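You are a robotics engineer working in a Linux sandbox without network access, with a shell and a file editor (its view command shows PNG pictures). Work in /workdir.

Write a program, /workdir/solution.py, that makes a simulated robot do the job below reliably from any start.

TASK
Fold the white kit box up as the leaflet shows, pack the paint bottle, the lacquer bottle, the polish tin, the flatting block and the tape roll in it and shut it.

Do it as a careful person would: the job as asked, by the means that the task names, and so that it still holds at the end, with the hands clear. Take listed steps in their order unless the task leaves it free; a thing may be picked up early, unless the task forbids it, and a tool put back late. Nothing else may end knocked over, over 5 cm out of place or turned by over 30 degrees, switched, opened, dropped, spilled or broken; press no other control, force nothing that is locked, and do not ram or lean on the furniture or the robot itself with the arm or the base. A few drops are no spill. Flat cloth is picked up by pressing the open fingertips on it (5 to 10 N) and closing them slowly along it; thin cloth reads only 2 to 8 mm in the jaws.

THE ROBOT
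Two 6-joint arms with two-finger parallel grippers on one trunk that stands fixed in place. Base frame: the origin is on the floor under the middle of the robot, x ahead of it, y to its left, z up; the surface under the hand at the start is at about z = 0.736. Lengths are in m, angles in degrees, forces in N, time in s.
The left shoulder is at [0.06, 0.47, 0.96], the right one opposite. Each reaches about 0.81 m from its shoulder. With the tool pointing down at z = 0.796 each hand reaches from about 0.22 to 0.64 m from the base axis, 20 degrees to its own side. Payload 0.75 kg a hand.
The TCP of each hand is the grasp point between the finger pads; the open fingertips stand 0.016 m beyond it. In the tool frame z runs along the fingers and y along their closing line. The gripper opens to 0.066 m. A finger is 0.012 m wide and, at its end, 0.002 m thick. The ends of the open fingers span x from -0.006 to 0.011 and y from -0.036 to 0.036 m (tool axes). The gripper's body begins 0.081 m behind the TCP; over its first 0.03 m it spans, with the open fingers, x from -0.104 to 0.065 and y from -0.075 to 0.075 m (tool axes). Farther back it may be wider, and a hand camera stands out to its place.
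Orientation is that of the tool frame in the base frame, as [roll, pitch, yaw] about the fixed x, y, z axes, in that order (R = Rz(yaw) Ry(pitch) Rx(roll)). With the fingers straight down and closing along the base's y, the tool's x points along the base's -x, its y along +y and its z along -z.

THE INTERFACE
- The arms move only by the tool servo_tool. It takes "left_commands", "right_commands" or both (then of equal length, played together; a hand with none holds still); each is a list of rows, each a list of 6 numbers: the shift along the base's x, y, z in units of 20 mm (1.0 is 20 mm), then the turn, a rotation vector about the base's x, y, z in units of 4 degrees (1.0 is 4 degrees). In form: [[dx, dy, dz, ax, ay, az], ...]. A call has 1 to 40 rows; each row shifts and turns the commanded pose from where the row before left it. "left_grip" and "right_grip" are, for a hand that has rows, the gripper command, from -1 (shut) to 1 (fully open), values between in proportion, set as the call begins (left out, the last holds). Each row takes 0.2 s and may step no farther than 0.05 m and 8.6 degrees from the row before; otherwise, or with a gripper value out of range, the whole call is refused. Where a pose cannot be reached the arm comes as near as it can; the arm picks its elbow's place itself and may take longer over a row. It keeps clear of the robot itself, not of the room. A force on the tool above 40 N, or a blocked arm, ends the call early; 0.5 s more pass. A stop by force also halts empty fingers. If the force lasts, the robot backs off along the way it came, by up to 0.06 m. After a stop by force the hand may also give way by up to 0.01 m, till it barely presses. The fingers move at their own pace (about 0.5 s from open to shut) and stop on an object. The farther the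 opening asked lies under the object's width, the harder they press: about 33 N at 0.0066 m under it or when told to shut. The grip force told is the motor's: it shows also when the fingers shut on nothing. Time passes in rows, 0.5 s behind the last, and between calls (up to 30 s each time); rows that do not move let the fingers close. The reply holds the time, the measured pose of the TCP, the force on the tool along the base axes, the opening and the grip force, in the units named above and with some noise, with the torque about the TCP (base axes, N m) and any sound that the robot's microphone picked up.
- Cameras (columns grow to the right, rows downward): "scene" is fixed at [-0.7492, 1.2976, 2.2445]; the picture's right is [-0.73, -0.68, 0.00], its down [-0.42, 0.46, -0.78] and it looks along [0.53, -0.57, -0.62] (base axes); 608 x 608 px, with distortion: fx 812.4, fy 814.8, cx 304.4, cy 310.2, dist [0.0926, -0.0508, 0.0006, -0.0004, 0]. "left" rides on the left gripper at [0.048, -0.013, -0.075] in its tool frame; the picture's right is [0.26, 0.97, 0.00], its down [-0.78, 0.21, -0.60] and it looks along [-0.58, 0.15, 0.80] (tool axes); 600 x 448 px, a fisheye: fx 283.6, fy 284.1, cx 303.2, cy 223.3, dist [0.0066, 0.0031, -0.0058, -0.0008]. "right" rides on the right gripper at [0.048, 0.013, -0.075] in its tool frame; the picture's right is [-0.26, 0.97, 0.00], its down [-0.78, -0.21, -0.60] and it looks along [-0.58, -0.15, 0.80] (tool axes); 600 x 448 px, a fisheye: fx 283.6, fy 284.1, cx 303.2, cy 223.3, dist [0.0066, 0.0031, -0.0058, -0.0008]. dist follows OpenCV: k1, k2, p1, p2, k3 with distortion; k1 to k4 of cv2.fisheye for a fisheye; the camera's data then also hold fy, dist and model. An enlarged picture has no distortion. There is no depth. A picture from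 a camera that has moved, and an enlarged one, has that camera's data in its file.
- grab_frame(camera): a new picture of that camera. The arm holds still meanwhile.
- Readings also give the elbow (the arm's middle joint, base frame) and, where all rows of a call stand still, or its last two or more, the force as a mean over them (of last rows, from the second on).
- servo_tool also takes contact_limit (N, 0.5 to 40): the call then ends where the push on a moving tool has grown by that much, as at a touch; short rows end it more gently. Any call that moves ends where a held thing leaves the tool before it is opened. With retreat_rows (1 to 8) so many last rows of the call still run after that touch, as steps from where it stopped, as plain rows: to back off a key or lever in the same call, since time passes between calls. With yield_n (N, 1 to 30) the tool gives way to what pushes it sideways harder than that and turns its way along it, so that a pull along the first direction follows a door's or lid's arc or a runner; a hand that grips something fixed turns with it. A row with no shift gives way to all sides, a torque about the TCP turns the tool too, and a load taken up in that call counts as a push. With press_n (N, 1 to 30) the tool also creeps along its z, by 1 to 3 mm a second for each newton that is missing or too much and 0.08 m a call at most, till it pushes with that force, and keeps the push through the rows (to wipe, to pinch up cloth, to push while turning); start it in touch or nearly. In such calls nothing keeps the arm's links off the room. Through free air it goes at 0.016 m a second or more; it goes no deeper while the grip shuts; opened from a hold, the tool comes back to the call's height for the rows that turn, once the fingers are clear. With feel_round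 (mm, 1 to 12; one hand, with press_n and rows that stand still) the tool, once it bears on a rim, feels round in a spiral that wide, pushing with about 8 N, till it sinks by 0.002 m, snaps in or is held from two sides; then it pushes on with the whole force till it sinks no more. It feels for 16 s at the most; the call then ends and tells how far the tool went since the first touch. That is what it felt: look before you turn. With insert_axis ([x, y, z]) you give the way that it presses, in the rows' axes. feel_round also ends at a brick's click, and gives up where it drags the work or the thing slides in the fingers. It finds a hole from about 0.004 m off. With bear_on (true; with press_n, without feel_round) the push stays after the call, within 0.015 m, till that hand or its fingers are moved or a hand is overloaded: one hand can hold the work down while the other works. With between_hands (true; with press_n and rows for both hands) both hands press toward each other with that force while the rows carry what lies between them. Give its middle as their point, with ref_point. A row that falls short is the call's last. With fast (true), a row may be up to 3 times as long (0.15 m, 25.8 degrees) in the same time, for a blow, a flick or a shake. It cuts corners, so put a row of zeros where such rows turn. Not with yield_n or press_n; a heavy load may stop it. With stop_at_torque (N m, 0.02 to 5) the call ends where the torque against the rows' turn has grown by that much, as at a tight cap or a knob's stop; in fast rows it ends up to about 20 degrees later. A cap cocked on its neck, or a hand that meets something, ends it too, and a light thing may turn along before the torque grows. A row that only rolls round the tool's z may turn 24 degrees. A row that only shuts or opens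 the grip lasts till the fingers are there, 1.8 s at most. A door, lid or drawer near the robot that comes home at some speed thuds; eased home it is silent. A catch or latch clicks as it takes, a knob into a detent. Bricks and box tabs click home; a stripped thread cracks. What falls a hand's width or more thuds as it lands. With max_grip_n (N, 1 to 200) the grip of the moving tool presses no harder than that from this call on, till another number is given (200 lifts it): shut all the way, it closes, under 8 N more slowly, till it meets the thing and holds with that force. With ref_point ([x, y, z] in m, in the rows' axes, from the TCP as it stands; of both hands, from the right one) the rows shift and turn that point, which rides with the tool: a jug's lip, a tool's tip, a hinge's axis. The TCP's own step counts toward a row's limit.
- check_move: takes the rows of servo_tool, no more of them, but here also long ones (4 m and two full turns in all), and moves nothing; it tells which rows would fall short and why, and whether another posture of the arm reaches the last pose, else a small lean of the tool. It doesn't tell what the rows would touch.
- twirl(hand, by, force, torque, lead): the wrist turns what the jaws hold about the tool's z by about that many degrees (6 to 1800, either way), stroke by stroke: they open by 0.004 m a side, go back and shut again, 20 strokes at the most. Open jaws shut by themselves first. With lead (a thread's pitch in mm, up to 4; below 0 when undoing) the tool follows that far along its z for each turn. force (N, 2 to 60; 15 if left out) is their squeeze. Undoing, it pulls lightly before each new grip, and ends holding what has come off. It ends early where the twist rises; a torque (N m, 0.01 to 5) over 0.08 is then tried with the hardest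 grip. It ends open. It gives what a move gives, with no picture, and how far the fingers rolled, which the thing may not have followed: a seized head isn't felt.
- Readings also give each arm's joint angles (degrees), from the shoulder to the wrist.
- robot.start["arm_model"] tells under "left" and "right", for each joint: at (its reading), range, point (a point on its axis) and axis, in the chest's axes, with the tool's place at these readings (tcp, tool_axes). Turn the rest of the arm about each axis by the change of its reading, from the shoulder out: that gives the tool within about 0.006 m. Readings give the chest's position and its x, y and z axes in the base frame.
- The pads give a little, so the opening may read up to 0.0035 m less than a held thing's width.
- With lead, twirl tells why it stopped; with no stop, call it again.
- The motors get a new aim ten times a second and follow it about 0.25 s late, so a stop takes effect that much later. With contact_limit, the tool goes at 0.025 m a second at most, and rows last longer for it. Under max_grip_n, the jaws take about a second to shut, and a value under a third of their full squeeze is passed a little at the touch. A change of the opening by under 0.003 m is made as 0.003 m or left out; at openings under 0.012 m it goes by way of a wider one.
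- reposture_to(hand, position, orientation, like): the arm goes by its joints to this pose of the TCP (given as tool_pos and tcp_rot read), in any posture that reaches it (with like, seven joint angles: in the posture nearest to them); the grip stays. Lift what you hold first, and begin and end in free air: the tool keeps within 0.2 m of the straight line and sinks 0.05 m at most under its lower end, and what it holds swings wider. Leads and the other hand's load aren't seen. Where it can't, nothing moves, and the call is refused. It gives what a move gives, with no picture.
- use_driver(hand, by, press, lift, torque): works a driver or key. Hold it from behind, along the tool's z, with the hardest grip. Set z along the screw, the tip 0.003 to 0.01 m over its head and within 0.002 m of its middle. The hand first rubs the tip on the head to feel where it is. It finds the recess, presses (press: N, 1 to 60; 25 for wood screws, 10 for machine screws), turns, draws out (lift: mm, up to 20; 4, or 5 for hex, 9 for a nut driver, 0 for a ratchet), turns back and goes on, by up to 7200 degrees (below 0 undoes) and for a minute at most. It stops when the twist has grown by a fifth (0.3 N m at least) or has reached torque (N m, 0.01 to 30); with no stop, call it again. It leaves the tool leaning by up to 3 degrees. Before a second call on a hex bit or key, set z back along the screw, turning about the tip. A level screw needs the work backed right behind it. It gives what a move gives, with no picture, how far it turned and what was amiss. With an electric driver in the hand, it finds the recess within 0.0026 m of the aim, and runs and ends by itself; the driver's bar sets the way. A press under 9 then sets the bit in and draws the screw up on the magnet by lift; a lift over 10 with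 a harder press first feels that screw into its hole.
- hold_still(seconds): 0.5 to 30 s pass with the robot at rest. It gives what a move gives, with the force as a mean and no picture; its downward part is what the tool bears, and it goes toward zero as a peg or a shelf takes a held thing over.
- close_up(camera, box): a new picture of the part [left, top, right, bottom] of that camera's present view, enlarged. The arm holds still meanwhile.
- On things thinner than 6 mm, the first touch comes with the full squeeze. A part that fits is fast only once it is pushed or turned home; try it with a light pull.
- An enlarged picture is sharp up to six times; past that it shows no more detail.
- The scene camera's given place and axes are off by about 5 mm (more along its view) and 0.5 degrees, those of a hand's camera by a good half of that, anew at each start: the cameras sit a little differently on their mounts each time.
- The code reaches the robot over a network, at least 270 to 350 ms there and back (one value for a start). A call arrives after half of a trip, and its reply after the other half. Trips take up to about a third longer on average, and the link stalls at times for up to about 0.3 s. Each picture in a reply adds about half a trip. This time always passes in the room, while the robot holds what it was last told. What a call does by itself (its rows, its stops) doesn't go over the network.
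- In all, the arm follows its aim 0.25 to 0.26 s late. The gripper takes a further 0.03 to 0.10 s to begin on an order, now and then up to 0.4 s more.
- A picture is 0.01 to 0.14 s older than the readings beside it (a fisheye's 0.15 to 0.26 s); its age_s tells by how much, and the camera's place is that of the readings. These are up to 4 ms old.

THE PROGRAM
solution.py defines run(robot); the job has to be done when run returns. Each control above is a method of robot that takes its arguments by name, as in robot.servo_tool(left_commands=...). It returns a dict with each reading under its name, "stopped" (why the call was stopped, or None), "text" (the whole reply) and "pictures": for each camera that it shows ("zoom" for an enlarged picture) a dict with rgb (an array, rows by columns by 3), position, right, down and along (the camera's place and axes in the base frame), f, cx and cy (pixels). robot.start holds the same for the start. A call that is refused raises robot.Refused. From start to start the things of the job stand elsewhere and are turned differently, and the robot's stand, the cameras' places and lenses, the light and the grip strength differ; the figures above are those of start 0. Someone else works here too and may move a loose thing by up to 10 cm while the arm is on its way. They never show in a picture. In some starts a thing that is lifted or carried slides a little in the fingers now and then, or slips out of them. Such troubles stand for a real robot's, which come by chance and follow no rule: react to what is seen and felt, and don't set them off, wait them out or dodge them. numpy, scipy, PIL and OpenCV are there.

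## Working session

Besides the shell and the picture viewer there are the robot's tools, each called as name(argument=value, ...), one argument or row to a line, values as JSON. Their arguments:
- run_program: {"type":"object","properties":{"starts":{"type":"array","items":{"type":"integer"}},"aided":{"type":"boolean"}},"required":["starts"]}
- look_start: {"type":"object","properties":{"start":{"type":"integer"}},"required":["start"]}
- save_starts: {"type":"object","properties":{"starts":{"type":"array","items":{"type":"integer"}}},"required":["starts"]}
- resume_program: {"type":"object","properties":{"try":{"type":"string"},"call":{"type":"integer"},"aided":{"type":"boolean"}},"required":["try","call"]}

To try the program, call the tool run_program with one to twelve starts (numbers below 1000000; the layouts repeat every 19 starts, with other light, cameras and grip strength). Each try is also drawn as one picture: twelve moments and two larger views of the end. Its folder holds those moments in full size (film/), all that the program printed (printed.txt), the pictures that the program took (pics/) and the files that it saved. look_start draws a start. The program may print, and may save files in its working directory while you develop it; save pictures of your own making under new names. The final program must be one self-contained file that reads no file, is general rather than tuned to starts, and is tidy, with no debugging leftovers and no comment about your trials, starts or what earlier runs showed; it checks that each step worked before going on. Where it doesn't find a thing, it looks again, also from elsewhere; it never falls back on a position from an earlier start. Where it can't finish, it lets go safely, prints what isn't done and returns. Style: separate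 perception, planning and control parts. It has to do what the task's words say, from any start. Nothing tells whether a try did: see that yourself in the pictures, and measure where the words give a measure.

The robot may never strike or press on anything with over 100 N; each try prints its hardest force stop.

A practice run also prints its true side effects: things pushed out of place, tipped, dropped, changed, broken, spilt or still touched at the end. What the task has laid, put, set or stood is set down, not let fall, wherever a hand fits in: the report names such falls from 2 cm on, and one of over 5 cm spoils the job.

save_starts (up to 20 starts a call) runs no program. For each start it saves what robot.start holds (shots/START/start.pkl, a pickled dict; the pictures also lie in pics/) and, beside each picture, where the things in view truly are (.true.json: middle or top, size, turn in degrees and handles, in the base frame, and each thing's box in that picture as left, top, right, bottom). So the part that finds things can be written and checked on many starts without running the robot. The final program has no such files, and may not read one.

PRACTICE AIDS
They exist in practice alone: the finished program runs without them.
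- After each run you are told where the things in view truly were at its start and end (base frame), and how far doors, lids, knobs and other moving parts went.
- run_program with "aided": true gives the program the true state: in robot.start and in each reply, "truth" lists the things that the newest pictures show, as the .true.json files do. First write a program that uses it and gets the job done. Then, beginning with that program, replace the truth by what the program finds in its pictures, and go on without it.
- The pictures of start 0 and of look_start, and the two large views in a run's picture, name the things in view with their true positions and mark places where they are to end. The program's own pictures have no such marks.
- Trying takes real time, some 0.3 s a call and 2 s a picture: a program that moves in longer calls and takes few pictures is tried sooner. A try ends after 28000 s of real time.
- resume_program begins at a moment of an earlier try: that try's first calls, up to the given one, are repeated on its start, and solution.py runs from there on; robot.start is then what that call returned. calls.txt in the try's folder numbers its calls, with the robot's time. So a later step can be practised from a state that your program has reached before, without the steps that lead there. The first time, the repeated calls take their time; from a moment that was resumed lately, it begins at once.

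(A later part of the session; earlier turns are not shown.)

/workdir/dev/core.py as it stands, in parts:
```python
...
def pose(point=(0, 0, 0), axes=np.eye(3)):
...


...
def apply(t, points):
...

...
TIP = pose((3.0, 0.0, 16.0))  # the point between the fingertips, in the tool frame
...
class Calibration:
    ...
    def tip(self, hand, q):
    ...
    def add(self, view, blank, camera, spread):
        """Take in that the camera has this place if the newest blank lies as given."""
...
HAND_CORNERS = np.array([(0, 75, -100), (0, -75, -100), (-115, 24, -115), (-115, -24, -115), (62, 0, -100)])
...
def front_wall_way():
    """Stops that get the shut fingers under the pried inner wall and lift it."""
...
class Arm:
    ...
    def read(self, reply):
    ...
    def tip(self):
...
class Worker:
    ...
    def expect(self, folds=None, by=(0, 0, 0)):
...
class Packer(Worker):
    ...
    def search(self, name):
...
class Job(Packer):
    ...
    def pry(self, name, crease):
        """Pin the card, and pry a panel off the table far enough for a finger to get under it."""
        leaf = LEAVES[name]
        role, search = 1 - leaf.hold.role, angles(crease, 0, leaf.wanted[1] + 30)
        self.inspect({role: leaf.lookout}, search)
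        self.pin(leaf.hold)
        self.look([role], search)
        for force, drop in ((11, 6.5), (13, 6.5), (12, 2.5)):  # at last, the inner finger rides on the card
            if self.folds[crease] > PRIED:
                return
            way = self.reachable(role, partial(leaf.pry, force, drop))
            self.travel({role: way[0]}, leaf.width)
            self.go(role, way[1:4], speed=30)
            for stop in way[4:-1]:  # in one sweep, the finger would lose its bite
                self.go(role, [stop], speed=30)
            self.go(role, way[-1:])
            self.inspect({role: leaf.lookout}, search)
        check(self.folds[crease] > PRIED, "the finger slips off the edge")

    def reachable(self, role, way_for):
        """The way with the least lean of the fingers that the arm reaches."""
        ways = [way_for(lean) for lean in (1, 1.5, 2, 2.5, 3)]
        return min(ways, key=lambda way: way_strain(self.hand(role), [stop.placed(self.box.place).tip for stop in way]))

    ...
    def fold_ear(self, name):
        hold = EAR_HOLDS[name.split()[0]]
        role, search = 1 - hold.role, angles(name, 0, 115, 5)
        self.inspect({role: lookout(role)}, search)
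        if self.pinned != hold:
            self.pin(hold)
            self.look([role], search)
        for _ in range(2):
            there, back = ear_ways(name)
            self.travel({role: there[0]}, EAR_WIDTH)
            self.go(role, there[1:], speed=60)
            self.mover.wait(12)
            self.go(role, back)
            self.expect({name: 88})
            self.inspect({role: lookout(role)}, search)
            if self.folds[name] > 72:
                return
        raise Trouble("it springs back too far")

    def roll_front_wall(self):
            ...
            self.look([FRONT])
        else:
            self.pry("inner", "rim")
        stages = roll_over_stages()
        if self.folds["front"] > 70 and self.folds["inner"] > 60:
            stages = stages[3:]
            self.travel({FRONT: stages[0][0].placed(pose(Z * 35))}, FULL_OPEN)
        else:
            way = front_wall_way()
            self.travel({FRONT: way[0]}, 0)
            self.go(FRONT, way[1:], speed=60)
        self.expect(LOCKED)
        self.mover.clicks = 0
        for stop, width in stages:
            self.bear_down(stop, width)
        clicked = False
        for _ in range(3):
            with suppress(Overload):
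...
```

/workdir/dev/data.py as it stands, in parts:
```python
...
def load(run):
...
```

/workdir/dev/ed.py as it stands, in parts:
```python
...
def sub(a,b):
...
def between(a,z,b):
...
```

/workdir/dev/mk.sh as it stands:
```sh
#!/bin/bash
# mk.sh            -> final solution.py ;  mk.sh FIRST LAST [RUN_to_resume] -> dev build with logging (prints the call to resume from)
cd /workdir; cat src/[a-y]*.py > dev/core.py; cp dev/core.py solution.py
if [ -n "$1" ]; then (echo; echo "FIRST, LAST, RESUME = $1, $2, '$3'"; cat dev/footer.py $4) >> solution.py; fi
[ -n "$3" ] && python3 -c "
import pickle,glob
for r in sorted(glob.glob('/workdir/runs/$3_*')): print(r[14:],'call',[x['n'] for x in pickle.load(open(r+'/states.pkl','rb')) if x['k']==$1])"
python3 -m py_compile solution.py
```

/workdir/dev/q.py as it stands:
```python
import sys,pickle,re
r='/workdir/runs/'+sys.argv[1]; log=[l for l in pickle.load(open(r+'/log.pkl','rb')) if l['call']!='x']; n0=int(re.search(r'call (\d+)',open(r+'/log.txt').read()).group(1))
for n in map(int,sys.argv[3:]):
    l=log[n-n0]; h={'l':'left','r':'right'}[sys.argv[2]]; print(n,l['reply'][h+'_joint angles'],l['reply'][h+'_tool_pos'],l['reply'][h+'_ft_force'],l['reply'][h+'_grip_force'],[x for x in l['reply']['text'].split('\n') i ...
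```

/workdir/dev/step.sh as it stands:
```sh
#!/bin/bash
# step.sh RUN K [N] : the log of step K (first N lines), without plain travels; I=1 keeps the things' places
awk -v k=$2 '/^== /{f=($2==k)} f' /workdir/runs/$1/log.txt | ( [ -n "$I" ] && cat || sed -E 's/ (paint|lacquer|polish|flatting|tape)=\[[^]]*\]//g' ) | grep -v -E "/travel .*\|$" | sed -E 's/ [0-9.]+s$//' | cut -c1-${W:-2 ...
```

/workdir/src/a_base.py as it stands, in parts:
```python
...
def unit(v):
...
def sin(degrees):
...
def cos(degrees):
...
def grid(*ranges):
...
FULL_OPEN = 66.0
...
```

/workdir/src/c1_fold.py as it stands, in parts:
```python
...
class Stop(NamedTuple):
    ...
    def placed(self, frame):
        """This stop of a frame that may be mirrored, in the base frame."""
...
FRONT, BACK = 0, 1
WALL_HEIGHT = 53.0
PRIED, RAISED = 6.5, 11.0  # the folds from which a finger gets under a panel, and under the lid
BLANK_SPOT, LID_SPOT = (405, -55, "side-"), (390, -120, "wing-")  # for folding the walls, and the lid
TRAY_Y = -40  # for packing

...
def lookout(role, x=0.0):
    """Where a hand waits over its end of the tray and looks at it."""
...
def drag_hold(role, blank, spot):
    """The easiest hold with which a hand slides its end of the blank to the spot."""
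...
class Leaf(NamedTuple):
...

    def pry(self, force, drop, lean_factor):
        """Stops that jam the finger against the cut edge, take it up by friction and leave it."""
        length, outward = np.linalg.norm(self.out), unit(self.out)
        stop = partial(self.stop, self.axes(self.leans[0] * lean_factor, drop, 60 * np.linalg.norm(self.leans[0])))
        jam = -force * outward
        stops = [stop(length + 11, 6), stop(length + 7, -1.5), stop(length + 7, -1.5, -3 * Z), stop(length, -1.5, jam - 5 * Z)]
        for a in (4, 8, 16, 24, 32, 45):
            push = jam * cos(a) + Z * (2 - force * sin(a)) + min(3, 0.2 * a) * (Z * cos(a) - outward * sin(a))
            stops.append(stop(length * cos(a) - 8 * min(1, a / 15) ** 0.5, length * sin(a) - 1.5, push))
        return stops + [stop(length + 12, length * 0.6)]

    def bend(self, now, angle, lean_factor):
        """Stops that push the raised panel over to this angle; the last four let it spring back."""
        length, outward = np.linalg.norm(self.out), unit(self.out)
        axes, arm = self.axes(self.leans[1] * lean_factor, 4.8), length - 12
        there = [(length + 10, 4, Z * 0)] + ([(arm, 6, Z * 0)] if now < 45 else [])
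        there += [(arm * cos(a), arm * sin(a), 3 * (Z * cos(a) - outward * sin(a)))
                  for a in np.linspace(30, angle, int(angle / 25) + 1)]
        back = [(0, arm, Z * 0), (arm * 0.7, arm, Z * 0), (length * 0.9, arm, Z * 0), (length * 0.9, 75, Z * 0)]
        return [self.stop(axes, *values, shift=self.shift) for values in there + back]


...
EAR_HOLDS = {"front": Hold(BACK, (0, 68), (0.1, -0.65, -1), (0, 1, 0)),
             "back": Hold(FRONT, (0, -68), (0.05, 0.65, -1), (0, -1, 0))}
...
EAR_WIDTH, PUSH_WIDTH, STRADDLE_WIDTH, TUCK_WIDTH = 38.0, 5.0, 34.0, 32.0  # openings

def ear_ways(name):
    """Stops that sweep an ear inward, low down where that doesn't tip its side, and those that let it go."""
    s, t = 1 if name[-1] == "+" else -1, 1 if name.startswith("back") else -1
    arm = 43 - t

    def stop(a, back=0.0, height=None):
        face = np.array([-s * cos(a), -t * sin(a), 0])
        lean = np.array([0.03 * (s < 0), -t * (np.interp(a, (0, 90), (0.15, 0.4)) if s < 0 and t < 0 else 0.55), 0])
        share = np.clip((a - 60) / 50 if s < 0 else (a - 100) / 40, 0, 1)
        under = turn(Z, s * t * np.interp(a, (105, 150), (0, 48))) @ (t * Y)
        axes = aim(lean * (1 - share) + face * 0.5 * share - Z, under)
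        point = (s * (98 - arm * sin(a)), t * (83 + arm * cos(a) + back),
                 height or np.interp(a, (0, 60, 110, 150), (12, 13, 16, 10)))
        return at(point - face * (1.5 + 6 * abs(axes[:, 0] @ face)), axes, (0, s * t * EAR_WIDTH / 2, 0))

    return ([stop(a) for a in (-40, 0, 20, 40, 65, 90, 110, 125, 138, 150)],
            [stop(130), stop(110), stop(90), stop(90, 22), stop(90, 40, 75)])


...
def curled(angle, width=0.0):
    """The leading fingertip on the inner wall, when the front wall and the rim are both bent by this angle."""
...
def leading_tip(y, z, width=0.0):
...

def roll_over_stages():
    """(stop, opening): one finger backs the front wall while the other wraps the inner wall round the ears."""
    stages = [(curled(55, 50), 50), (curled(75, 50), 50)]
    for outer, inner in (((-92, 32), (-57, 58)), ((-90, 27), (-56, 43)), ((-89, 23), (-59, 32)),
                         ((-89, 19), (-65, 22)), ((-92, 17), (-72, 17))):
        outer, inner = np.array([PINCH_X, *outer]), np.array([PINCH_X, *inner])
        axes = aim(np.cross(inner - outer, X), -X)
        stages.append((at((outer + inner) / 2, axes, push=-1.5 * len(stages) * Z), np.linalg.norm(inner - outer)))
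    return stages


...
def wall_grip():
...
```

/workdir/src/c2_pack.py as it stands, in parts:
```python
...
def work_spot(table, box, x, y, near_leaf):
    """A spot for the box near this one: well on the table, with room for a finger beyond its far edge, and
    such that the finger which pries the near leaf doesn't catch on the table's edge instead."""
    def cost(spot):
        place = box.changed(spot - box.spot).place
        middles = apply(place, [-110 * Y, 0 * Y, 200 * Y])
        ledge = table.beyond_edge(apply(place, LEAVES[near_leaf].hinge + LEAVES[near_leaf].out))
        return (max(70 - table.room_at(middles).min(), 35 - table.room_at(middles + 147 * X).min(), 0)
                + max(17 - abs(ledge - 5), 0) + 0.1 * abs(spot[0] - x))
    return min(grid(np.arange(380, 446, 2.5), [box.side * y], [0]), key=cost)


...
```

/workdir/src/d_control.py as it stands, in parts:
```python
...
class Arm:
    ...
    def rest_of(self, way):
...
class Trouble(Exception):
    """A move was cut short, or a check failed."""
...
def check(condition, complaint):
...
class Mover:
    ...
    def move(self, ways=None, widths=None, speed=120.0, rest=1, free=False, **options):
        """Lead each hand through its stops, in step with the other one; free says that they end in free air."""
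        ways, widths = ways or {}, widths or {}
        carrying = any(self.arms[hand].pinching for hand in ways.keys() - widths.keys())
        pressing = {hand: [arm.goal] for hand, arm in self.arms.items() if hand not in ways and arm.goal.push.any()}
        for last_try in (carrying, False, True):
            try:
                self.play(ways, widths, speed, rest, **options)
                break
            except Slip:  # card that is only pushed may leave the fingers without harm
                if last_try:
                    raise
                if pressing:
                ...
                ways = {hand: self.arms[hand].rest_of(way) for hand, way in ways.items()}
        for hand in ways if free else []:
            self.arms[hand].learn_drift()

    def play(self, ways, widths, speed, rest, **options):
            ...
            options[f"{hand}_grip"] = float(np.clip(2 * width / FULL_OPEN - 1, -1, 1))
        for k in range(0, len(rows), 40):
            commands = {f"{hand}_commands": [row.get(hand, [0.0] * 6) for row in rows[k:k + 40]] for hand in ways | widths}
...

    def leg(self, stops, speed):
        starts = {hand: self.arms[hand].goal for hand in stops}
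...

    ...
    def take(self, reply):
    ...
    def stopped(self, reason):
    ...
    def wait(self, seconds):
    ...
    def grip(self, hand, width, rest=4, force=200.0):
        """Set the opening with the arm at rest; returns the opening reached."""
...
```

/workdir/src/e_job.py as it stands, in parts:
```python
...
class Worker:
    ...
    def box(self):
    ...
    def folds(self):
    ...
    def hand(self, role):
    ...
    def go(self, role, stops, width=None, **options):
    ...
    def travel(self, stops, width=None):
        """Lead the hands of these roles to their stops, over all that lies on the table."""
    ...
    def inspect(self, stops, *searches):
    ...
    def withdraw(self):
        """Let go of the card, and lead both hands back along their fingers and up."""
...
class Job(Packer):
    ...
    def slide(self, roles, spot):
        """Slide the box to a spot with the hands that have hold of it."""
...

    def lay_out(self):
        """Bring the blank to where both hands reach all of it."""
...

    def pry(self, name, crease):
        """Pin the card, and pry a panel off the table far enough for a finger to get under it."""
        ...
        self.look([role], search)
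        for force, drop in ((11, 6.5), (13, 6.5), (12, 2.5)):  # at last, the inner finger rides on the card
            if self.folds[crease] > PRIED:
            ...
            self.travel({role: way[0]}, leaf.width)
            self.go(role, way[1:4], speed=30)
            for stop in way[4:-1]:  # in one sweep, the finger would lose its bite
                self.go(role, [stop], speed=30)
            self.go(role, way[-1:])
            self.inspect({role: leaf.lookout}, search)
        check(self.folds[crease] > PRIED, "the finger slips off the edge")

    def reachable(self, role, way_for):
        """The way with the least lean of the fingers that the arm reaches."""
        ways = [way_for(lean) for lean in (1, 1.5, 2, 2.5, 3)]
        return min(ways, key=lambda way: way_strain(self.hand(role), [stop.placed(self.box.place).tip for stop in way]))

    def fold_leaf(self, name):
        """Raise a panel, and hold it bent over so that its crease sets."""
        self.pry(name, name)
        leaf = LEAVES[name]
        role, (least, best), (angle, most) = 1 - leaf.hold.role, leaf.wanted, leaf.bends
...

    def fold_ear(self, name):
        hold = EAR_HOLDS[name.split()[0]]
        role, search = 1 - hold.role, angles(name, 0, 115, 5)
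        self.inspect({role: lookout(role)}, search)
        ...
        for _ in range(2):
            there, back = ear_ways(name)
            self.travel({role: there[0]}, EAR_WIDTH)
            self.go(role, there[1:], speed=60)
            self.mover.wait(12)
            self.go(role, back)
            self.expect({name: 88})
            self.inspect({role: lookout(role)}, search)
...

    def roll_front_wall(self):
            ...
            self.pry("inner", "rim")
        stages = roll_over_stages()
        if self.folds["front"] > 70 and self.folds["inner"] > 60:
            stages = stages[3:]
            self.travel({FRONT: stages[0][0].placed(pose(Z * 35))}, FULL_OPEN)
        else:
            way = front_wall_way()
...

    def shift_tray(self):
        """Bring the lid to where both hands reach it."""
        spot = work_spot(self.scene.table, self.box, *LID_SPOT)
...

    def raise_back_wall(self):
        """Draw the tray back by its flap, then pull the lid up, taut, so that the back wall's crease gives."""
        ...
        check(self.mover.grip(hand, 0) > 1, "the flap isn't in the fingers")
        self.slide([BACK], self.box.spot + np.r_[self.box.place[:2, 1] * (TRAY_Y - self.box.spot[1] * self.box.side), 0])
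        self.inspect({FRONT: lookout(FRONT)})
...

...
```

```bash
cd /workdir && dev/step.sh 079_start37 9 | cut -c1-150 | sed -n 48,60p; python3 dev/q.py 079_start39 l 550 | cut -c1-900; python3 dev/q.py 079_start33 r 220 | cut -c1-900;  python3 dev/q.py 079_start35 r 103 | cut -c1-900; dev/step.sh 079_start35 4 | cut -c1-150 | head -8; python3 - <<'EOF'
import pickle
log=pickle.load(open('/workdir/runs/079_start39/log.pkl','rb'))
r=log[550]; print(r['reply'].keys(), len(r['kw']['left_commands']), r['reply']['stopped']); print([l for l in r['reply']['text'].split('\n') if 'reach' in l])
log=pickle.load(open('/workdir/runs/079_start35/log.pkl','rb'))
r=log[103]; print(len(r['kw']['right_commands']), r['reply']['stopped']); print([l for l in r['reply']['text'].split('\n') if 'reach' in l])
EOF
```

```text
310 roll_front_wall r[59 -130 80] e[1 -2 1] F[-2 -2 -7] w0 |
311 roll_front_wall/bear_down r[57 -131 70] e[-1 -2 -1] F[3 1 5] w50 |
312 roll_front_wall/bear_down r[57 -92 65] e[-1 -3 2] F[-15 -10 6] w50 | front=57 rim=17 inner=84
313 roll_front_wall/bear_down r[59 -69 69] e[1 5 19] F[-1 0 22] w41 | front=84 rim=25 inner=92 s+=92 fe+=110
314 roll_front_wall/bear_down r[59 -69 62] e[1 4 8] F[-14 -6 13] w37 | inner=105 s+=88 fe+=89
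315 roll_front_wall/bear_down r[59 -68 57] e[1 6 10] F[-13 -6 16] w31 | front=87 rim=28 inner=112
316 roll_front_wall/bear_down r[59 -70 54] e[1 7 11] F[-10 -5 15] w24 | front=89 inner=117 s+=86
317 roll_front_wall/bear_down r[59 -72 52] e[1 10 13] F[-8 -3 16] w19 | rim=33
318 pinch_front_wall/grip r[60 -79 50] e[2 3 12] F[-4 -2 20] w0 | rim=42 inner=111 fe+=91 box=[415 -45 2 0]
PRINT lock the front wall: the inner wall isn't in the fingers
319 withdraw l[-2 63 4] e[-2 -1 1] F[12 -14 4] w0 | rim=44 inner=109
320 withdraw r[59 -78 110] e[-1 2 0] F[-1 -2 -7] w0 | front=52 rim=21 inner=76 fe+=88
321 withdraw l[-6 89 55] e[1 0 -2] F[10 -10 -7] w0 |
550 [10.3, 68.6, 0.0, 14.2, 25.0, 78.6, -71.2] [0.6949, 0.2708, 0.8809] [-7.4, 1.6, 2.6] 12.9 ['left hand out of reach, approached as far as the arm can: row 3 (row 3: joint 2 at its end (1 is at the shoulder); short by 0.016 m and 1.0 degrees)']
220 [62.4, 27.8, 0.0, 112.8, 21.0, 21.1, -49.7] [0.245, -0.0597, 0.7793] [0.0, -0.2, 6.4] 0.1 ["right hand out of reach, approached as far as the arm can: row 8 (row 8: the arm would meet the robot's body; short by 0.004 m and 0.0 degrees)"]
103 [63.1, 31.3, 0.0, 106.1, -0.5, 33.7, -38.9] [0.2607, -0.0777, 0.7667] [2.5, 1.5, 4.0] 0.1 ["right hand out of reach, approached as far as the arm can: row 8 (row 8: the arm would meet the robot's body; short by 0.005 m and 0.0 degrees)"]
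== 4 fold side- call 96 t=211
LOOK [98] ok fit [90] [392.3 -59.7 -0.9] d[5.3 4.3 0.1] s-=-1(0)
101 pry/pin l[34 -5 4] e[-1 0 1] F[2 -3 23] w0 |
LOOK [102] ok fit [91] [392.3 -59.7 -0.9] d[5.3 4.3 0.1] s-=-1(0)
# 103 ["right hand out of reach, approached as far as the arm can: row 8 (row 8: the arm would meet the robot's body; short by 0.005 m a
104 fold_leaf/pry r[-117 -11 3] e[3 -3 0] F[-17 -12 8] w62 |
105 fold_leaf/pry r[-111 -7 9] e[4 1 3] F[-11 -2 -10] w62 | s-=8 box=[393 -61 -1 0]
106 fold_leaf/pry r[-110 -7 13] e[3 1 3] F[-12 -2 -10] w63 | s-=12
dict_keys(['stopped', 'text', 'time', 'left_tool_pos', 'left_tcp_rot', 'left_ft_force', 'left_moment', 'left_width', 'left_grip_force', 'left_joint angles', 'left_elbow', 'left hand out of reach, approached as far as the arm can', 'right_tool_pos', 'right_tcp_rot', 'right_ft_force', 'right_moment', 'right_width', 'right_grip_force', 'right_joint angles', 'right_elbow', "left joints allow a turn about the tool's z of", 'chest position', 'chest axes', 'truth']) 36 None
['left hand out of reach, approached as far as the arm can: row 3 (row 3: joint 2 at its end (1 is at the shoulder); short by 0.016 m and 1.0 degrees)']
9 None
["right hand out of reach, approached as far as the arm can: row 8 (row 8: the arm would meet the robot's body; short by 0.005 m and 0.0 degrees)"]
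```

```bash
cd /workdir && cat > /tmp/tr.py <<'EOF'
import sys,glob,pickle,re,numpy as np
sys.path.insert(0,'/workdir/dev'); from core import *
for r in sorted(glob.glob('/workdir/runs/07[29]_*')):
    L=open(r+'/log.txt').read().split('\n'); log=pickle.load(open(r+'/log.pkl','rb')); out=[]; seen=set(); bx=None
    for i,l in enumerate(L):
        if l.startswith('=='): k=l.split()[1]
        m=re.search(r'LOOK.*fit \[.*?\] \[(\S+)',l)
        if m: bx=float(m.group(1))
        if re.match(r'\d+ \w+/pry ',l) and k in('4','12') and k not in seen:
            seen.add(k); h={'l':'left','r':'right'}[l.split()[2][0]]; n=int(l.split()[0])-1; rep=log[n]['reply']
            axes=Rotation.from_euler('xyz',rep[h+'_tcp_rot'],degrees=True).as_matrix(); tip=pose(np.array(rep[h+'_tool_pos'])*1000,axes)@TIP
            c=apply(tip,HAND_CORNERS); s=re.search(r'short by (\S+) m',rep['text'])
            out.append('%s box %.0f tipx %.0f corner %.0f (%d) rel %.0f %s'%(k,bx,tip[0,3],c[:,0].min(),c[:,0].argmin(),c[:,0].min()-bx,s.group(0) if s else ''))
    print(r[14:],' | '.join(out))
EOF
python3 /tmp/tr.py; dev/step.sh 079_start36 7 | cut -c1-150 | head -8
```

```text
072_start19 4 box 403 tipx 271 corner 189 (0) rel -214  | 12 box 392 tipx 261 corner 179 (0) rel -213 
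072_start20 4 box 402 tipx 272 corner 194 (0) rel -208  | 12 box 411 tipx 284 corner 202 (0) rel -209 
072_start21 4 box 406 tipx 274 corner 196 (0) rel -210  | 12 box 390 tipx 264 corner 182 (0) rel -208 
072_start22 4 box 410 tipx 279 corner 198 (0) rel -213  | 12 box 393 tipx 274 corner 191 (0) rel -202 
072_start23 4 box 402 tipx 271 corner 191 (0) rel -211  | 12 box 394 tipx 267 corner 184 (0) rel -211 
072_start24 4 box 419 tipx 284 corner 206 (0) rel -213  | 12 box 390 tipx 265 corner 187 (0) rel -203 
072_start26 4 box 416 tipx 286 corner 205 (1) rel -211  | 12 box 394 tipx 269 corner 188 (1) rel -205 
072_start27 4 box 405 tipx 272 corner 193 (1) rel -212 
072_start28 4 box 404 tipx 279 corner 199 (0) rel -205 
072_start29 4 box 402 tipx 268 corner 189 (0) rel -213  | 12 box 390 tipx 262 corner 181 (0) rel -209 
072_start30 4 box 411 tipx 281 corner 201 (0) rel -210  | 12 box 410 tipx 282 corner 199 (0) rel -211 
072_start31 4 box 410 tipx 278 corner 198 (0) rel -213  | 12 box 412 tipx 284 corner 203 (0) rel -208 
079_start32 4 box 406 tipx 276 corner 193 (0) rel -213  | 12 box 390 tipx 268 corner 191 (0) rel -199 
079_start33 4 box 377 tipx 246 corner 167 (0) rel -210 short by 0.004 m | 12 box 394 tipx 229 corner 142 (0) rel -252 short by 0.011 m
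079_start35 4 box 392 tipx 263 corner 182 (0) rel -210 short by 0.005 m | 12 box 394 tipx 259 corner 185 (0) rel -209 
079_start36 4 box 419 tipx 294 corner 211 (0) rel -208 
079_start37 4 box 408 tipx 273 corner 192 (0) rel -216 
079_start38 4 box 401 tipx 269 corner 187 (0) rel -215  | 12 box 393 tipx 262 corner 179 (0) rel -214 short by 0.004 m
079_start39 4 box 399 tipx 271 corner 192 (0) rel -206  | 12 box 412 tipx 280 corner 197 (0) rel -215 
079_start42 4 box 403 tipx 270 corner 190 (0) rel -213 
079_start45 4 box 416 tipx 284 corner 205 (1) rel -211  | 12 box 391 tipx 262 corner 181 (1) rel -211 short by 0.005 m
079_start46 4 box 398 tipx 266 corner 186 (1) rel -213  | 12 box 399 tipx 241 corner 154 (1) rel -244 short by 0.017 m
079_start47 4 box 402 tipx 275 corner 196 (0) rel -207  | 12 box 393 tipx 255 corner 179 (0) rel -213 
079_start48 4 box 394 tipx 262 corner 181 (0) rel -213 short by 0.007 m | 12 box 391 tipx 259 corner 184 (0) rel -206 
== 7 fold back ear- call 249 t=522
LOOK [252] ok fit [89] [445.3 -53.9 -2.5] d[-2.7 7.1 1.5] be-=81(-8)
254 fold_ear/pin r[1 -68 5] e[1 0 2] F[13 8 24] w0 |
LOOK [255] ok fit [89] [445.7 -53.6 -2.4] d[-2.3 7.4 1.6] be-=109(-8?)
257 fold_ear l[-45 21 82] e[14 -15 74] F[6 -5 2] w38 | s-=80 be-=68
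259 fold_ear l[-36 130 75] e[1 0 -1] F[9 -9 -6] w38 | be-=51
LOOK [261] ok fit [94] [445.9 -53.3 -2.3] d[-2.1 7.7 1.7] be-=52(51)
263 fold_ear l[-40 19 101] e[19 -17 93] F[-9 11 8] w38 | be-=70
```

```bash
cd /workdir && cat dev/ed.py && head -24 src/a_base.py && PYTHONPATH=dev python3 - <<'EOF'
from ed import sub, between
# ---- planning
sub('src/c1_fold.py', 'PRIED, RAISED = 6.5, 11.0', 'PRIED, RAISED = 10.0, 11.0')
sub('src/c1_fold.py', '''BLANK_SPOT, LID_SPOT = (405, -55, "side-"), (390, -120, "wing-")  # for folding the walls, and the lid
''', '''BLANK_SPOT, LID_SPOT = (409, -55, "side-"), (403, -120, "wing-")  # for folding the walls, and the lid
SPOT_SLACK = np.array([6, 12, 3])
''')
sub('src/c2_pack.py', 'grid(np.arange(380, 446, 2.5), [box.side * y], [0])', 'grid(np.arange(x - 4, 444, 2), [box.side * y], [0])')
s=open('src/c1_fold.py').read()
a=s.index('    def pry(self, force, drop, lean_factor):'); b=s.index('    def bend(self, now')
s=s[:a]+'''    def pry(self, force, drop, lean_factor):
        """Stops that jam the finger against the cut edge, take it up by friction and leave it.

        Let down gently after a first small lift, the edge stays just off the table, and the finger then bites under it.
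        """
        length, outward = np.linalg.norm(self.out), unit(self.out)
        stop = partial(self.stop, self.axes(self.leans[0] * lean_factor, drop, 60 * np.linalg.norm(self.leans[0])))
        jam = -force * outward

        def lifted(a):
            push = jam * cos(a) + Z * (2 - force * sin(a)) + min(3, 0.2 * a) * (Z * cos(a) - outward * sin(a))
            return stop(length * cos(a) - 4 * min(1, a / 15) ** 0.5, length * sin(a) - 1.5, push)

        bite = [stop(length + 7, -1.5, -3 * Z), stop(length, -1.5, jam - 5 * Z)]
        let_down = [stop(length, 1.5, jam * share) for share in (1, 0.6, 0.3, 0)] + [stop(length + 7, 1.5)]
        return [stop(length + 10, 6), *bite, lifted(5), *let_down, *bite, *map(lifted, (4, 8, 16, 24, 32, 45)),
                stop(length + 10, length * 0.6)]

'''+s[b:]
open('src/c1_fold.py','w').write(s)
sub('src/c1_fold.py', '''def ear_ways(name):
    """Stops that sweep an ear inward, low down where that doesn't tip its side, and those that let it go."""''', '''def ear_way(name, lean_factor):
    """Stops that sweep an ear inward, low down where that doesn't tip its side; the last five let it go."""''')
sub('src/c1_fold.py', 'face * 0.5 * share - Z', 'face * 0.5 * lean_factor * share - Z')
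sub('src/c1_fold.py', '''    return ([stop(a) for a in (-40, 0, 20, 40, 65, 90, 110, 125, 138, 150)],
            [stop(130), stop(110), stop(90), stop(90, 22), stop(90, 40, 75)])''', '''    return [*map(stop, (-40, 0, 20, 40, 65, 90, 110, 125, 138, 150, 130, 110, 90)), stop(90, 22), stop(90, 40, 75)]''')
sub('src/c1_fold.py', '''def roll_over_stages():
    """(stop, opening): one finger backs the front wall while the other wraps the inner wall round the ears."""
    stages = [(curled(55, 50), 50), (curled(75, 50), 50)]
''', '''def roll_over_stages(half_folded):
    """(stop, opening): one finger backs the front wall while the other wraps the inner wall round the ears."""
    if half_folded:
        stages = [(leading_tip(y, z, FULL_OPEN), FULL_OPEN) for y, z in ((-85, 71), (-58, 60))]
    else:
        stages = [(curled(angle, 50), 50) for angle in (55, 75)]
''')
# ---- control
s=open('src/d_control.py').read()
a=s.index('        for last_try in (carrying, False, True):'); b=s.index('        for hand in ways if free else []:')
s=s[:a]+'''        for again in range(4):
            try:
                if again and pressing:
                    self.play(pressing, {}, 40, 1)
                self.play(ways, widths, speed, rest, **options)
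                break
            except Slip:  # card that is only pushed may leave the fingers without harm
                if carrying or again == 3:
                    raise
                ways = {hand: self.arms[hand].rest_of(way) for hand, way in ways.items()}
'''+s[b:]
a=s.index('        for k in range(0, len(rows), 40):'); b=s.index('    def leg(self')
s=s[:a]+'''        while rows:
            commands = {f"{hand}_commands": [row.get(hand, [0.0] * 6) for row in rows[:40]] for hand in ways | widths}
            rows = rows[self.servo(**commands, **options):]

    def servo(self, **arguments):
        """Returns how many rows are done with: the robot ends a call at a row that falls short."""
        try:
            reply = self.robot.servo_tool(**arguments)
        except self.robot.Refused as refusal:
            self.stopped(str(refusal))
        self.take(reply)
        short = re.search(r"\\(row (\\d+):.*?short by ([\\d.]+) m", reply["text"])
        if short and float(short[2]) > 0.012:
            self.stopped("a pose is out of reach")
        return int(short[1]) if short else 40

'''+s[b:]
open('src/d_control.py','w').write(s)
# ---- job
s=open('src/e_job.py').read()
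a=s.index('    def lay_out(self):'); b=s.index('    def pry(self, name, crease):')
s=s[:a]+'''    def spot(self):
        """Where both hands reach what is to be folded next."""
        return work_spot(self.scene.table, self.box, *(LID_SPOT if self.folds["front"] > 80 else BLANK_SPOT))

    def is_in_place(self, slack):
        return (np.abs(self.spot() - self.box.spot) < SPOT_SLACK * slack).all()

    def lay_out(self):
        """Slide the blank to its spot under two fingertips."""
        for slack in (1, 1, 1, 1.5, 2):
            holds = [drag_hold(role, self.box, self.spot()) for role in (FRONT, BACK)]
            self.inspect({hold.role: hold.stop(90) for hold in holds})
            if self.is_in_place(slack):
                return
            self.travel({hold.role: hold.stop(8) for hold in holds}, 0)
            for hold in holds:
                self.go(hold.role, [hold.stop(3), hold.stop(3, 13)], speed=40)
            self.slide((FRONT, BACK), self.spot())
        raise Trouble("the blank doesn't slide")

    def shift_tray(self):
        """Slide the tray to its spot by its front wall."""
        for slack in (1, 1, 1.5, 2):
            self.inspect({FRONT: lookout(FRONT)})
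            if self.is_in_place(slack):
                return
            self.travel({FRONT: wall_grip()}, 40)
            check(self.mover.grip(self.hand(FRONT), 0) > 4, "the front wall isn't in the fingers")
            self.slide([FRONT], self.spot())
            self.mover.grip(self.hand(FRONT), 40)
        raise Trouble("the tray doesn't slide")

    def keep_in_place(self):
        if not self.is_in_place(2.5):
            self.withdraw()
            (self.shift_tray if self.folds["front"] > 80 else self.lay_out)()

'''+s[b:]
a=s.index('    def shift_tray(self):\n        """Bring the lid'); b=s.index('    def raise_back_wall')
s=s[:a]+s[b:]
open('src/e_job.py','w').write(s)
sub('src/e_job.py', '((11, 6.5), (13, 6.5), (12, 2.5))', '((7, 6.5), (9, 6.5), (11, 2.5))')
sub('src/e_job.py', '''            self.go(role, way[1:4], speed=30)
            for stop in way[4:-1]:  # in one sweep, the finger would lose its bite
                self.go(role, [stop], speed=30)
            self.go(role, way[-1:])
''', '''            for stop in way[1:]:  # in one sweep, the finger would lose its bite
                self.go(role, [stop], speed=30)
''')
sub('src/e_job.py', '''    def reachable(self, role, way_for):
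        """The way with the least lean of the fingers that the arm reaches."""
        ways = [way_for(lean) for lean in (1, 1.5, 2, 2.5, 3)]
''', '''    def reachable(self, role, way_for, lean_factors=(1, 1.5, 2, 2.5, 3)):
        """The way with the first of these leans of the fingers that the arm reaches."""
        ways = map(way_for, lean_factors)
''')
sub('src/e_job.py', '''        self.pry(name, name)
''', '''        self.keep_in_place()
        self.pry(name, name)
''')
sub('src/e_job.py', '''        hold = EAR_HOLDS[name.split()[0]]
''', '''        self.keep_in_place()
        hold = EAR_HOLDS[name.split()[0]]
''')
sub('src/e_job.py', '''            there, back = ear_ways(name)
            self.travel({role: there[0]}, EAR_WIDTH)
            self.go(role, there[1:], speed=60)
            self.mover.wait(12)
            self.go(role, back)
''', '''            way = self.reachable(role, partial(ear_way, name), (1, 0.8, 0.6, 0.4))
            self.travel({role: way[0]}, EAR_WIDTH)
            self.go(role, way[1:-5], speed=60)
            self.mover.wait(12)
            self.go(role, way[-5:])
''')
sub('src/e_job.py', '''        stages = roll_over_stages()
        if self.folds["front"] > 70 and self.folds["inner"] > 60:
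            stages = stages[3:]
            self.travel({FRONT: stages[0][0].placed(pose(Z * 35))}, FULL_OPEN)
''', '''        half_folded = self.folds["front"] > 35
        stages = roll_over_stages(half_folded)
        if half_folded:
            self.travel({FRONT: leading_tip(-165, 72, FULL_OPEN)}, FULL_OPEN)
''')
sub('src/e_job.py', '''self.slide([BACK], self.box.spot + np.r_[self.box.place[:2, 1] * (TRAY_Y - self.box.spot[1] * self.box.side), 0])''',
 '''self.slide([BACK], np.array([self.spot()[0], TRAY_Y * self.box.side, 0]))''')
EOF
grep -n "^import\|^from" src/a_base.py
```

```text
import glob
def sub(a,b):
    "replace the one occurrence of a in src/*.py"
    hits=[f for f in glob.glob('/workdir/src/*.py') for _ in range(open(f).read().count(a))]; assert len(hits)==1,(hits,a)
    s=open(hits[0]).read(); open(hits[0],'w').write(s.replace(a,b))
def between(a,z,b):
    "replace from a up to (not including) z"
    f=[f for f in glob.glob('/workdir/src/*.py') for _ in range(open(f).read().count(a))]; assert len(f)==1,(f,a)
    s=open(f[0]).read(); i=s.index(a); j=s.index(z,i+1); open(f[0],'w').write(s[:i]+b+s[j:])
"""Folds the white kit box up from its flat blank, packs five things in it and shuts it."""

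from contextlib import suppress
from functools import cached_property, partial
from typing import NamedTuple

import cv2
import numpy as np
from scipy.optimize import least_squares
from scipy.spatial import KDTree
from scipy.spatial.transform import Rotation

# ============================================================== geometry helpers
# Lengths are in millimetres; poses are 4 x 4 matrices.

X, Y, Z = np.eye(3)
HANDS = ("left", "right")


def unit(v):
    v = np.asarray(v, float)
    return v / np.linalg.norm(v, axis=-1, keepdims=True)


3:from contextlib import suppress
4:from functools import cached_property, partial
5:from typing import NamedTuple
7:import cv2
8:import numpy as np
9:from scipy.optimize import least_squares
10:from scipy.spatial import KDTree
11:from scipy.spatial.transform import RotationTraceback (most recent call last):
  File "<stdin>", line 3, in <module>
TypeError: sub() takes 2 positional arguments but 3 were given
```

```bash
cd /workdir && cat src/b3_items.py; cat dev/zs.py
```

```text
# ============================================================== perception: the things to pack and the table

def colour_maps(view):
    """For each colour that matters, which pixels have it."""
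    hue, saturation, value = cv2.split(cv2.cvtColor(view.light, cv2.COLOR_RGB2HSV))

    def tinted(first, last, least_saturation, least_value):
        return ((hue - first) % 360 < last - first) & (saturation > least_saturation) & (value > least_value)

    maps = {"red": tinted(-28, 26, 0.5, 0.42), "orange": tinted(0, 85, 0.12, 0.42), "yellow": tinted(34, 78, 0.42, 0.5),
            "blue": tinted(165, 245, 0.15, 0.3), "table": tinted(165, 245, 0.22, 0.22),
            "purple": tinted(249, 320, 0.28, 0.38), "black": value < 0.3}
    white = (saturation < 0.25) & (value > 0.45)
    green = view.light[..., 1]
    sky = maps["blue"] & (green > 1.25 * np.median(np.r_[green[maps["table"]], 0.5]))
    maps |= {"paint": white | sky, "lacquer": white | maps["orange"], "ground": white & ~maps["orange"] | maps["table"]}
    return {name: np.float32(mask) for name, mask in maps.items()}


def strip(x0, x1, y0, y1):
    return lambda x, y: np.minimum(np.minimum(x - x0, x1 - x), np.minimum(y - y0, y1 - y))


def ring(inner, outer):
    return lambda x, y: np.minimum(np.hypot(x, y) - inner, outer - np.hypot(x, y))


def fringe(shape, near, far):
    return lambda x, y: np.minimum(-shape(x, y) - near, far + shape(x, y))


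def bottle_zones(body, border):
    """Zones of a top view: (colour, weight, height, shape); a weight below 0 means that the colour is absent."""
    cap = strip(15, 36, -5.5, 5.5)
    return [(body, 1, 22, strip(-35, 9, -9, 9)), (border, 0.6, 22, strip(-37, 11, 9, 12)),
            (border, 0.6, 22, strip(-37, 11, -12, -9)), (border, 0.6, 22, strip(-38, -34, -11, 11)),
            ("black", 1, 13, cap), ("black", -2, 13, fringe(cap, 6, 10)),
            ("ground", 1.5, 22, fringe(strip(-38, 38, -12, 12), 8, 18))]


def plain_zones(colour, height, shape, outline):
    return [(colour, 1, height, shape), (colour, -1.5, height, fringe(shape, 0, 6)),
            ("ground", 1.5, height, fringe(outline, 8, 18))]


class Kind(NamedTuple):
    """A thing to pack; its own x runs along its length."""
    length: float
    width: float
    height: float
    period: float  # the turn after which it looks the same; 0 if it is round
    hold: float  # where along its length it is gripped
    zones: list


KINDS = {
    "paint bottle": Kind(76, 24, 22, 360, -10, bottle_zones("paint", "blue")),
    "lacquer bottle": Kind(76, 24, 22, 360, -10, bottle_zones("lacquer", "orange")),
    "polish tin": Kind(51, 51, 20, 0, 0, plain_zones("red", 20, *[ring(-9, 25.5)] * 2)),
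    "flatting block": Kind(64, 32, 20, 180, 0, plain_zones("yellow", 20, *[strip(-32, 32, -16, 16)] * 2)),
    "tape roll": Kind(54, 54, 18, 0, 0, plain_zones("purple", 18, ring(20.5, 27), ring(-9, 27))),
}


class Item(NamedTuple):
    point: np.ndarray  # the middle of its underside
    yaw: float
    score: float


def top_view(view, image, cells, height):
    return sample(image, view.project(np.dstack([cells, np.full(cells.shape[:2], height)])))


def cell_grid(middle, reach, cell):
    offsets = around(reach, cell)
    return (grid(offsets, offsets) + middle[:2]).reshape(len(offsets), -1, 2)


def match_item(view, maps, kind, middle, reach, cell, yaws):
    cells, kernel = cell_grid(middle, reach, cell), cell_grid(np.zeros(2), 56, cell)
    tops = {zone: top_view(view, maps[zone[0]], cells, middle[2] + zone[1]) for zone in {z[::2] for z in kind.zones}}
    best = Item(middle, 0.0, 0.0)
    for yaw in yaws:
        score = 1.0
        for colour, weight, height, shape in kind.zones:
            mask = np.clip(shape(kernel @ (cos(yaw), sin(yaw)), kernel @ (-sin(yaw), cos(yaw))) / cell + 0.5, 0, 1)
            share = cv2.filter2D(tops[colour, height], -1, np.float32(mask / mask.sum()), borderType=cv2.BORDER_CONSTANT)
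            score = score * np.clip(share if weight > 0 else 1 - share, 0, 1) ** abs(weight)
        if score.max() > best.score:
            best = Item(np.r_[cells.reshape(-1, 2)[score.argmax()], middle[2]], yaw, score.max())
    return best


def find_item(view, kind, middle, reach, box):
    """The best match of a thing that lies at the height of this point, within reach of it."""
    maps = colour_maps(view)
    tray = view.project(apply(box.place, grid(around(96, 24), around(84, 21), [0, 50])))
    cv2.fillConvexPoly(maps["ground"], cv2.convexHull(np.int32(tray)), 1)  # there, things lie close and in shade
    if view.eye[2] - middle[2] < 150:  # the fingers hide the ground beside it
        maps["ground"] = np.maximum(maps["ground"], 1 - view.clear)
    rough = match_item(view, maps, kind, middle, reach + 56, 3, np.arange(0, kind.period or 1, 12))
    return match_item(view, maps, kind, rough.point, 62, 1, rough.yaw + around(9 if kind.period else 0, 1.5))


class Table:
    """Where the pictures show bare table top, with the blank and the things to pack taken as absent."""

    CELL = 5.0

    def __init__(self, views, blank, items):
        self.cells = cell_grid(np.array([450.0, 0.0]), 850, self.CELL)
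        bare = np.zeros(self.cells.shape[:2], bool)
        for view in views:
            near = np.linalg.norm(self.cells - view.eye[:2], axis=-1) < 2.2 * (view.eye[2] - blank.height)
            bare |= near & (top_view(view, colour_maps(view)["table"] * view.clear, self.cells, blank.height) > 0.9)
        x, y = self.cells[bare.argmax(axis=0), np.arange(len(bare))].T
        lines = grid(np.arange(100, 500), around(0.3, 0.01))
        self.near_edge = lines[np.minimum(np.abs(x - lines[:, :1] - lines[:, 1:] * y), 6).sum(axis=1).argmin()]
        loose = panel_at((self.cells - blank.spot[:2]) @ blank.place[:2, :2]) >= 0
        for item in items:
            loose |= np.linalg.norm(self.cells - item.point[:2], axis=-1) < 42
        bare = cv2.morphologyEx(np.uint8(bare) | cv2.dilate(np.uint8(loose), disc(1)), cv2.MORPH_CLOSE, disc(4))
        self.room = cv2.distanceTransform(bare, cv2.DIST_L2, 5) * self.CELL

    def beyond_edge(self, point):
        """How far a point lies beyond the table's edge on the robot's side."""
        return point[0] - self.near_edge @ (1, point[1]) + self.CELL / 2

    def room_at(self, points):
        """The distance from these points to the table's edge or to anything else on it."""
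        index = np.clip((points[..., :2] - self.cells[0, 0]) / self.CELL + 0.5, 0, len(self.cells) - 1).astype(int)
        return self.room[index[..., 0], index[..., 1]]


"""zs.py RUN NAME N.. : share of each zone at the best match"""
import sys
sys.path.insert(0,'/workdir/dev')
from lk import *
def shares(view,kind,item):
    maps=colour_maps(view); out=[]
    if view.eye[2]-item.point[2]<150: maps['ground']=np.maximum(maps['ground'],1-view.clear)
    cells=cell_grid(item.point,56,1); k=cell_grid(np.zeros(2),56,1); yaw=item.yaw
    for colour,weight,height,shape in kind.zones:
        top=top_view(view,maps[colour],cells,item.point[2]+height)
        mask=np.clip(shape(k@(cos(yaw),sin(yaw)),k@(-sin(yaw),cos(yaw)))+.5,0,1)
        out.append('%s%s %.2f'%('-'*(weight<0),colour,(top*mask).sum()/mask.sum()))
    return ', '.join(out)
if __name__=='__main__':
  for a in sys.argv[1:]:
    run,ns=a.split(':'); L,files=load_looks(run)
    for l in L:
        for d in l['views']:
            if l['kind']!='box' and d['n'] in map(int,ns.split(',')):
                v=mkview(d,files); it=find_item(v,KINDS[l['kind']],l['before'][0],30)
                print(run,d['n'],l['kind'],'%.2f'%it.score,shares(v,KINDS[l['kind']],it))
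```

```bash
cd /workdir && cp -r src old/src_079 && PYTHONPATH=dev python3 - <<'EOF'
from ed import sub, between
sub('from contextlib import suppress\n', 'import re\nfrom contextlib import suppress\n')
sub('PRIED, RAISED = 6.5, 11.0', 'PRIED, RAISED = 10.0, 11.0')
sub('''BLANK_SPOT, LID_SPOT = (405, -55, "side-"), (390, -120, "wing-")  # for folding the walls, and the lid
''', '''BLANK_SPOT, LID_SPOT = (409, -55, "side-"), (403, -120, "wing-")  # for folding the walls, and the lid
SPOT_SLACK = np.array([6, 12, 3])
''')
sub('grid(np.arange(380, 446, 2.5), [box.side * y], [0])', 'grid(np.arange(x - 4, 444, 2), [box.side * y], [0])')
between('    def pry(self, force, drop, lean_factor):', '    def bend(self, now', '''    def pry(self, force, drop, lean_factor):
        """Stops that jam the finger against the cut edge, take it up by friction and leave it.

        Let down gently after a first small lift, the edge stays just off the table, and the finger then bites under it.
        """
        length, outward = np.linalg.norm(self.out), unit(self.out)
        stop = partial(self.stop, self.axes(self.leans[0] * lean_factor, drop, 60 * np.linalg.norm(self.leans[0])))
        jam = -force * outward

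        def lifted(a):
            push = jam * cos(a) + Z * (2 - force * sin(a)) + min(3, 0.2 * a) * (Z * cos(a) - outward * sin(a))
            return stop(length * cos(a) - 4 * min(1, a / 15) ** 0.5, length * sin(a) - 1.5, push)

        bite = [stop(length + 7, -1.5, -3 * Z), stop(length, -1.5, jam - 5 * Z)]
        let_down = [stop(length, 1.5, jam * share) for share in (1, 0.6, 0.3, 0)] + [stop(length + 7, 1.5)]
        return [stop(length + 10, 6), *bite, lifted(5), *let_down, *bite, *map(lifted, (4, 8, 16, 24, 32, 45)),
                stop(length + 10, length * 0.6)]

''')
sub('''def ear_ways(name):
    """Stops that sweep an ear inward, low down where that doesn't tip its side, and those that let it go."""''', '''def ear_way(name, lean_factor):
    """Stops that sweep an ear inward, low down where that doesn't tip its side; the last five let it go."""''')
sub('face * 0.5 * share - Z', 'face * 0.5 * lean_factor * share - Z')
sub('''    return ([stop(a) for a in (-40, 0, 20, 40, 65, 90, 110, 125, 138, 150)],
            [stop(130), stop(110), stop(90), stop(90, 22), stop(90, 40, 75)])''', '''    return [*map(stop, (-40, 0, 20, 40, 65, 90, 110, 125, 138, 150, 130, 110, 90)), stop(90, 22), stop(90, 40, 75)]''')
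sub('''def roll_over_stages():
    """(stop, opening): one finger backs the front wall while the other wraps the inner wall round the ears."""
    stages = [(curled(55, 50), 50), (curled(75, 50), 50)]
''', '''def roll_over_stages(half_folded):
    """(stop, opening): one finger backs the front wall while the other wraps the inner wall round the ears."""
    if half_folded:
        stages = [(leading_tip(y, z, FULL_OPEN), FULL_OPEN) for y, z in ((-85, 71), (-58, 60))]
    else:
        stages = [(curled(angle, 50), 50) for angle in (55, 75)]
''')
between('        for last_try in (carrying, False, True):', '        for hand in ways if free else []:', '''        for again in range(4):
            try:
                if again and pressing:
                    self.play(pressing, {}, 40, 1)
                self.play(ways, widths, speed, rest, **options)
                break
            except Slip:  # card that is only pushed may leave the fingers without harm
                if carrying or again == 3:
                    raise
                ways = {hand: self.arms[hand].rest_of(way) for hand, way in ways.items()}
''')
between('        for k in range(0, len(rows), 40):', '    def leg(self', '''        while rows:
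            commands = {f"{hand}_commands": [row.get(hand, [0.0] * 6) for row in rows[:40]] for hand in ways | widths}
            rows = rows[self.servo(**commands, **options):]

    def servo(self, **arguments):
        """Returns how many rows are done with: the robot ends a call at a row that falls short."""
        try:
            reply = self.robot.servo_tool(**arguments)
        except self.robot.Refused as refusal:
            self.stopped(str(refusal))
        self.take(reply)
        short = re.search(r"\\(row (\\d+):.*?short by ([\\d.]+) m", reply["text"])
        if short and float(short[2]) > 0.012:
            self.stopped("a pose is out of reach")
        return int(short[1]) if short else 40

''')
between('    def shift_tray(self):', '    def raise_back_wall', '')
between('    def lay_out(self):', '    def pry(self, name, crease):', '''    def spot(self):
        """Where both hands reach what is to be folded next."""
        return work_spot(self.scene.table, self.box, *(LID_SPOT if self.folds["front"] > 80 else BLANK_SPOT))

    def is_in_place(self, slack):
        return (np.abs(self.spot() - self.box.spot) < SPOT_SLACK * slack).all()

    def lay_out(self):
        """Slide the blank to its spot under two fingertips."""
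        for slack in (1, 1, 1, 1.5, 2):
            holds = [drag_hold(role, self.box, self.spot()) for role in (FRONT, BACK)]
            self.inspect({hold.role: hold.stop(90) for hold in holds})
            if self.is_in_place(slack):
                return
            self.travel({hold.role: hold.stop(8) for hold in holds}, 0)
            for hold in holds:
                self.go(hold.role, [hold.stop(3), hold.stop(3, 13)], speed=40)
            self.slide((FRONT, BACK), self.spot())
        raise Trouble("the blank doesn't slide")

    def shift_tray(self):
        """Slide the tray to its spot by its front wall."""
        for slack in (1, 1, 1.5, 2):
            self.inspect({FRONT: lookout(FRONT)})
            if self.is_in_place(slack):
                return
            self.travel({FRONT: wall_grip()}, 40)
            check(self.mover.grip(self.hand(FRONT), 0) > 4, "the front wall isn't in the fingers")
            self.slide([FRONT], self.spot())
            self.mover.grip(self.hand(FRONT), 40)
        raise Trouble("the tray doesn't slide")

    def keep_in_place(self):
        if not self.is_in_place(2.5):
            self.withdraw()
            (self.shift_tray if self.folds["front"] > 80 else self.lay_out)()

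''')
sub('((11, 6.5), (13, 6.5), (12, 2.5))', '((7, 6.5), (9, 6.5), (11, 2.5))')
between('            self.go(role, way[1:4], speed=30)', '            self.inspect({role: leaf.lookout}, search)', '''            for stop in way[1:]:  # in one sweep, the finger would lose its bite
                self.go(role, [stop], speed=30)
''')
between('    def reachable(self, role, way_for):', '        return min(ways', '''    def reachable(self, role, way_for, lean_factors=(1, 1.5, 2, 2.5, 3)):
        """The way with the first of these leans of the fingers that the arm reaches."""
        ways = map(way_for, lean_factors)
''')
sub('''        self.pry(name, name)
''', '''        self.keep_in_place()
        self.pry(name, name)
''')
sub('''        hold = EAR_HOLDS[name.split()[0]]
''', '''        self.keep_in_place()
        hold = EAR_HOLDS[name.split()[0]]
''')
between('            there, back = ear_ways(name)', '            self.expect({name: 88})', '''            way = self.reachable(role, partial(ear_way, name), (1, 0.8, 0.6, 0.4))
            self.travel({role: way[0]}, EAR_WIDTH)
            self.go(role, way[1:-5], speed=60)
            self.mover.wait(12)
            self.go(role, way[-5:])
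''')
between('        stages = roll_over_stages()', '        else:\n            way = front_wall_way()', '''        half_folded = self.folds["front"] > 35
        stages = roll_over_stages(half_folded)
        if half_folded:
            self.travel({FRONT: leading_tip(-165, 72, FULL_OPEN)}, FULL_OPEN)
''')
sub('''self.slide([BACK], self.box.spot + np.r_[self.box.place[:2, 1] * (TRAY_Y - self.box.spot[1] * self.box.side), 0])''',
 '''self.slide([BACK], np.array([self.spot()[0], TRAY_Y * self.box.side, 0]))''')
EOF
sed -i "s/it=find_item(v,KINDS\[l\['kind'\]\],l\['before'\]\[0\],30)/it=find_item(v,KINDS[l['kind']],l['before'][0],30,Box(*l['box']))/" dev/zs.py; dev/mk.sh 0 99; grep -H "ITEM.*BAD" runs/079_*/log.txt | cut -c6-80; python3 dev/zs.py 079_start45:377,432 079_start32:365,368; cat dev/pic.py | head -20
```

```text
079_start32/log.txt:ITEM paint bottle 365 BAD
079_start32/log.txt:ITEM paint bottle 368 BAD
079_start39/log.txt:ITEM flatting block 555 BAD
079_start39/log.txt:ITEM flatting block 562 BAD
079_start45/log.txt:ITEM paint bottle 377 BAD
079_start45/log.txt:ITEM paint bottle 432 BAD
079_start47/log.txt:ITEM polish tin 335 BAD
079_start47/log.txt:ITEM polish tin 338 BAD
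079_start47/log.txt:ITEM lacquer bottle 435 BAD
079_start48/log.txt:ITEM lacquer bottle 378 BAD
079_start48/log.txt:ITEM lacquer bottle 381 BAD
079_start45 377 paint bottle 0.23 paint 0.85, blue 0.82, blue 0.80, blue 0.19, black 0.94, -black 0.00, ground 0.85
079_start45 432 polish tin 0.79 red 0.85, -red 0.05, ground 0.72
079_start45 432 lacquer bottle 0.87 lacquer 1.00, orange 0.99, orange 0.99, orange 0.96, black 1.00, -black 0.05, ground 0.89
079_start45 432 paint bottle 0.07 paint 0.68, blue 0.29, blue 0.31, blue 1.00, black 0.60, -black 0.12, ground 0.68
079_start45 432 flatting block 0.92 yellow 0.96, -yellow 0.03, ground 0.85
079_start45 432 tape roll 0.85 purple 0.93, -purple 0.06, ground 0.86
079_start32 365 paint bottle 0.03 paint 0.45, blue 0.79, blue 0.32, blue 1.00, black 0.63, -black 0.54, ground 1.00
079_start32 368 paint bottle 0.07 paint 0.27, blue 0.31, blue 1.00, blue 1.00, black 0.93, -black 0.21, ground 0.90
"""pic.py RUN:N,N RUN:N .. -> /tmp/m.png"""
import sys
sys.path.insert(0,'/workdir/dev')
from lk import *
out=[]
for a in sys.argv[1:]:
    run,ns=a.split(':'); L,files=load_looks(run)
    for n in ns.split(','):
        im=cv2.imread(files[int(n)]); cv2.putText(im,f'{run} {n}',(5,20),0,0.6,(0,0,255),2); out.append(im)
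c=3 if len(out)>4 else 2
out+=[out[0]*0]*(-len(out)%c)
cv2.imwrite('/tmp/m.png',np.vstack([np.hstack(out[i:i+c]) for i in range(0,len(out),c)]))
```

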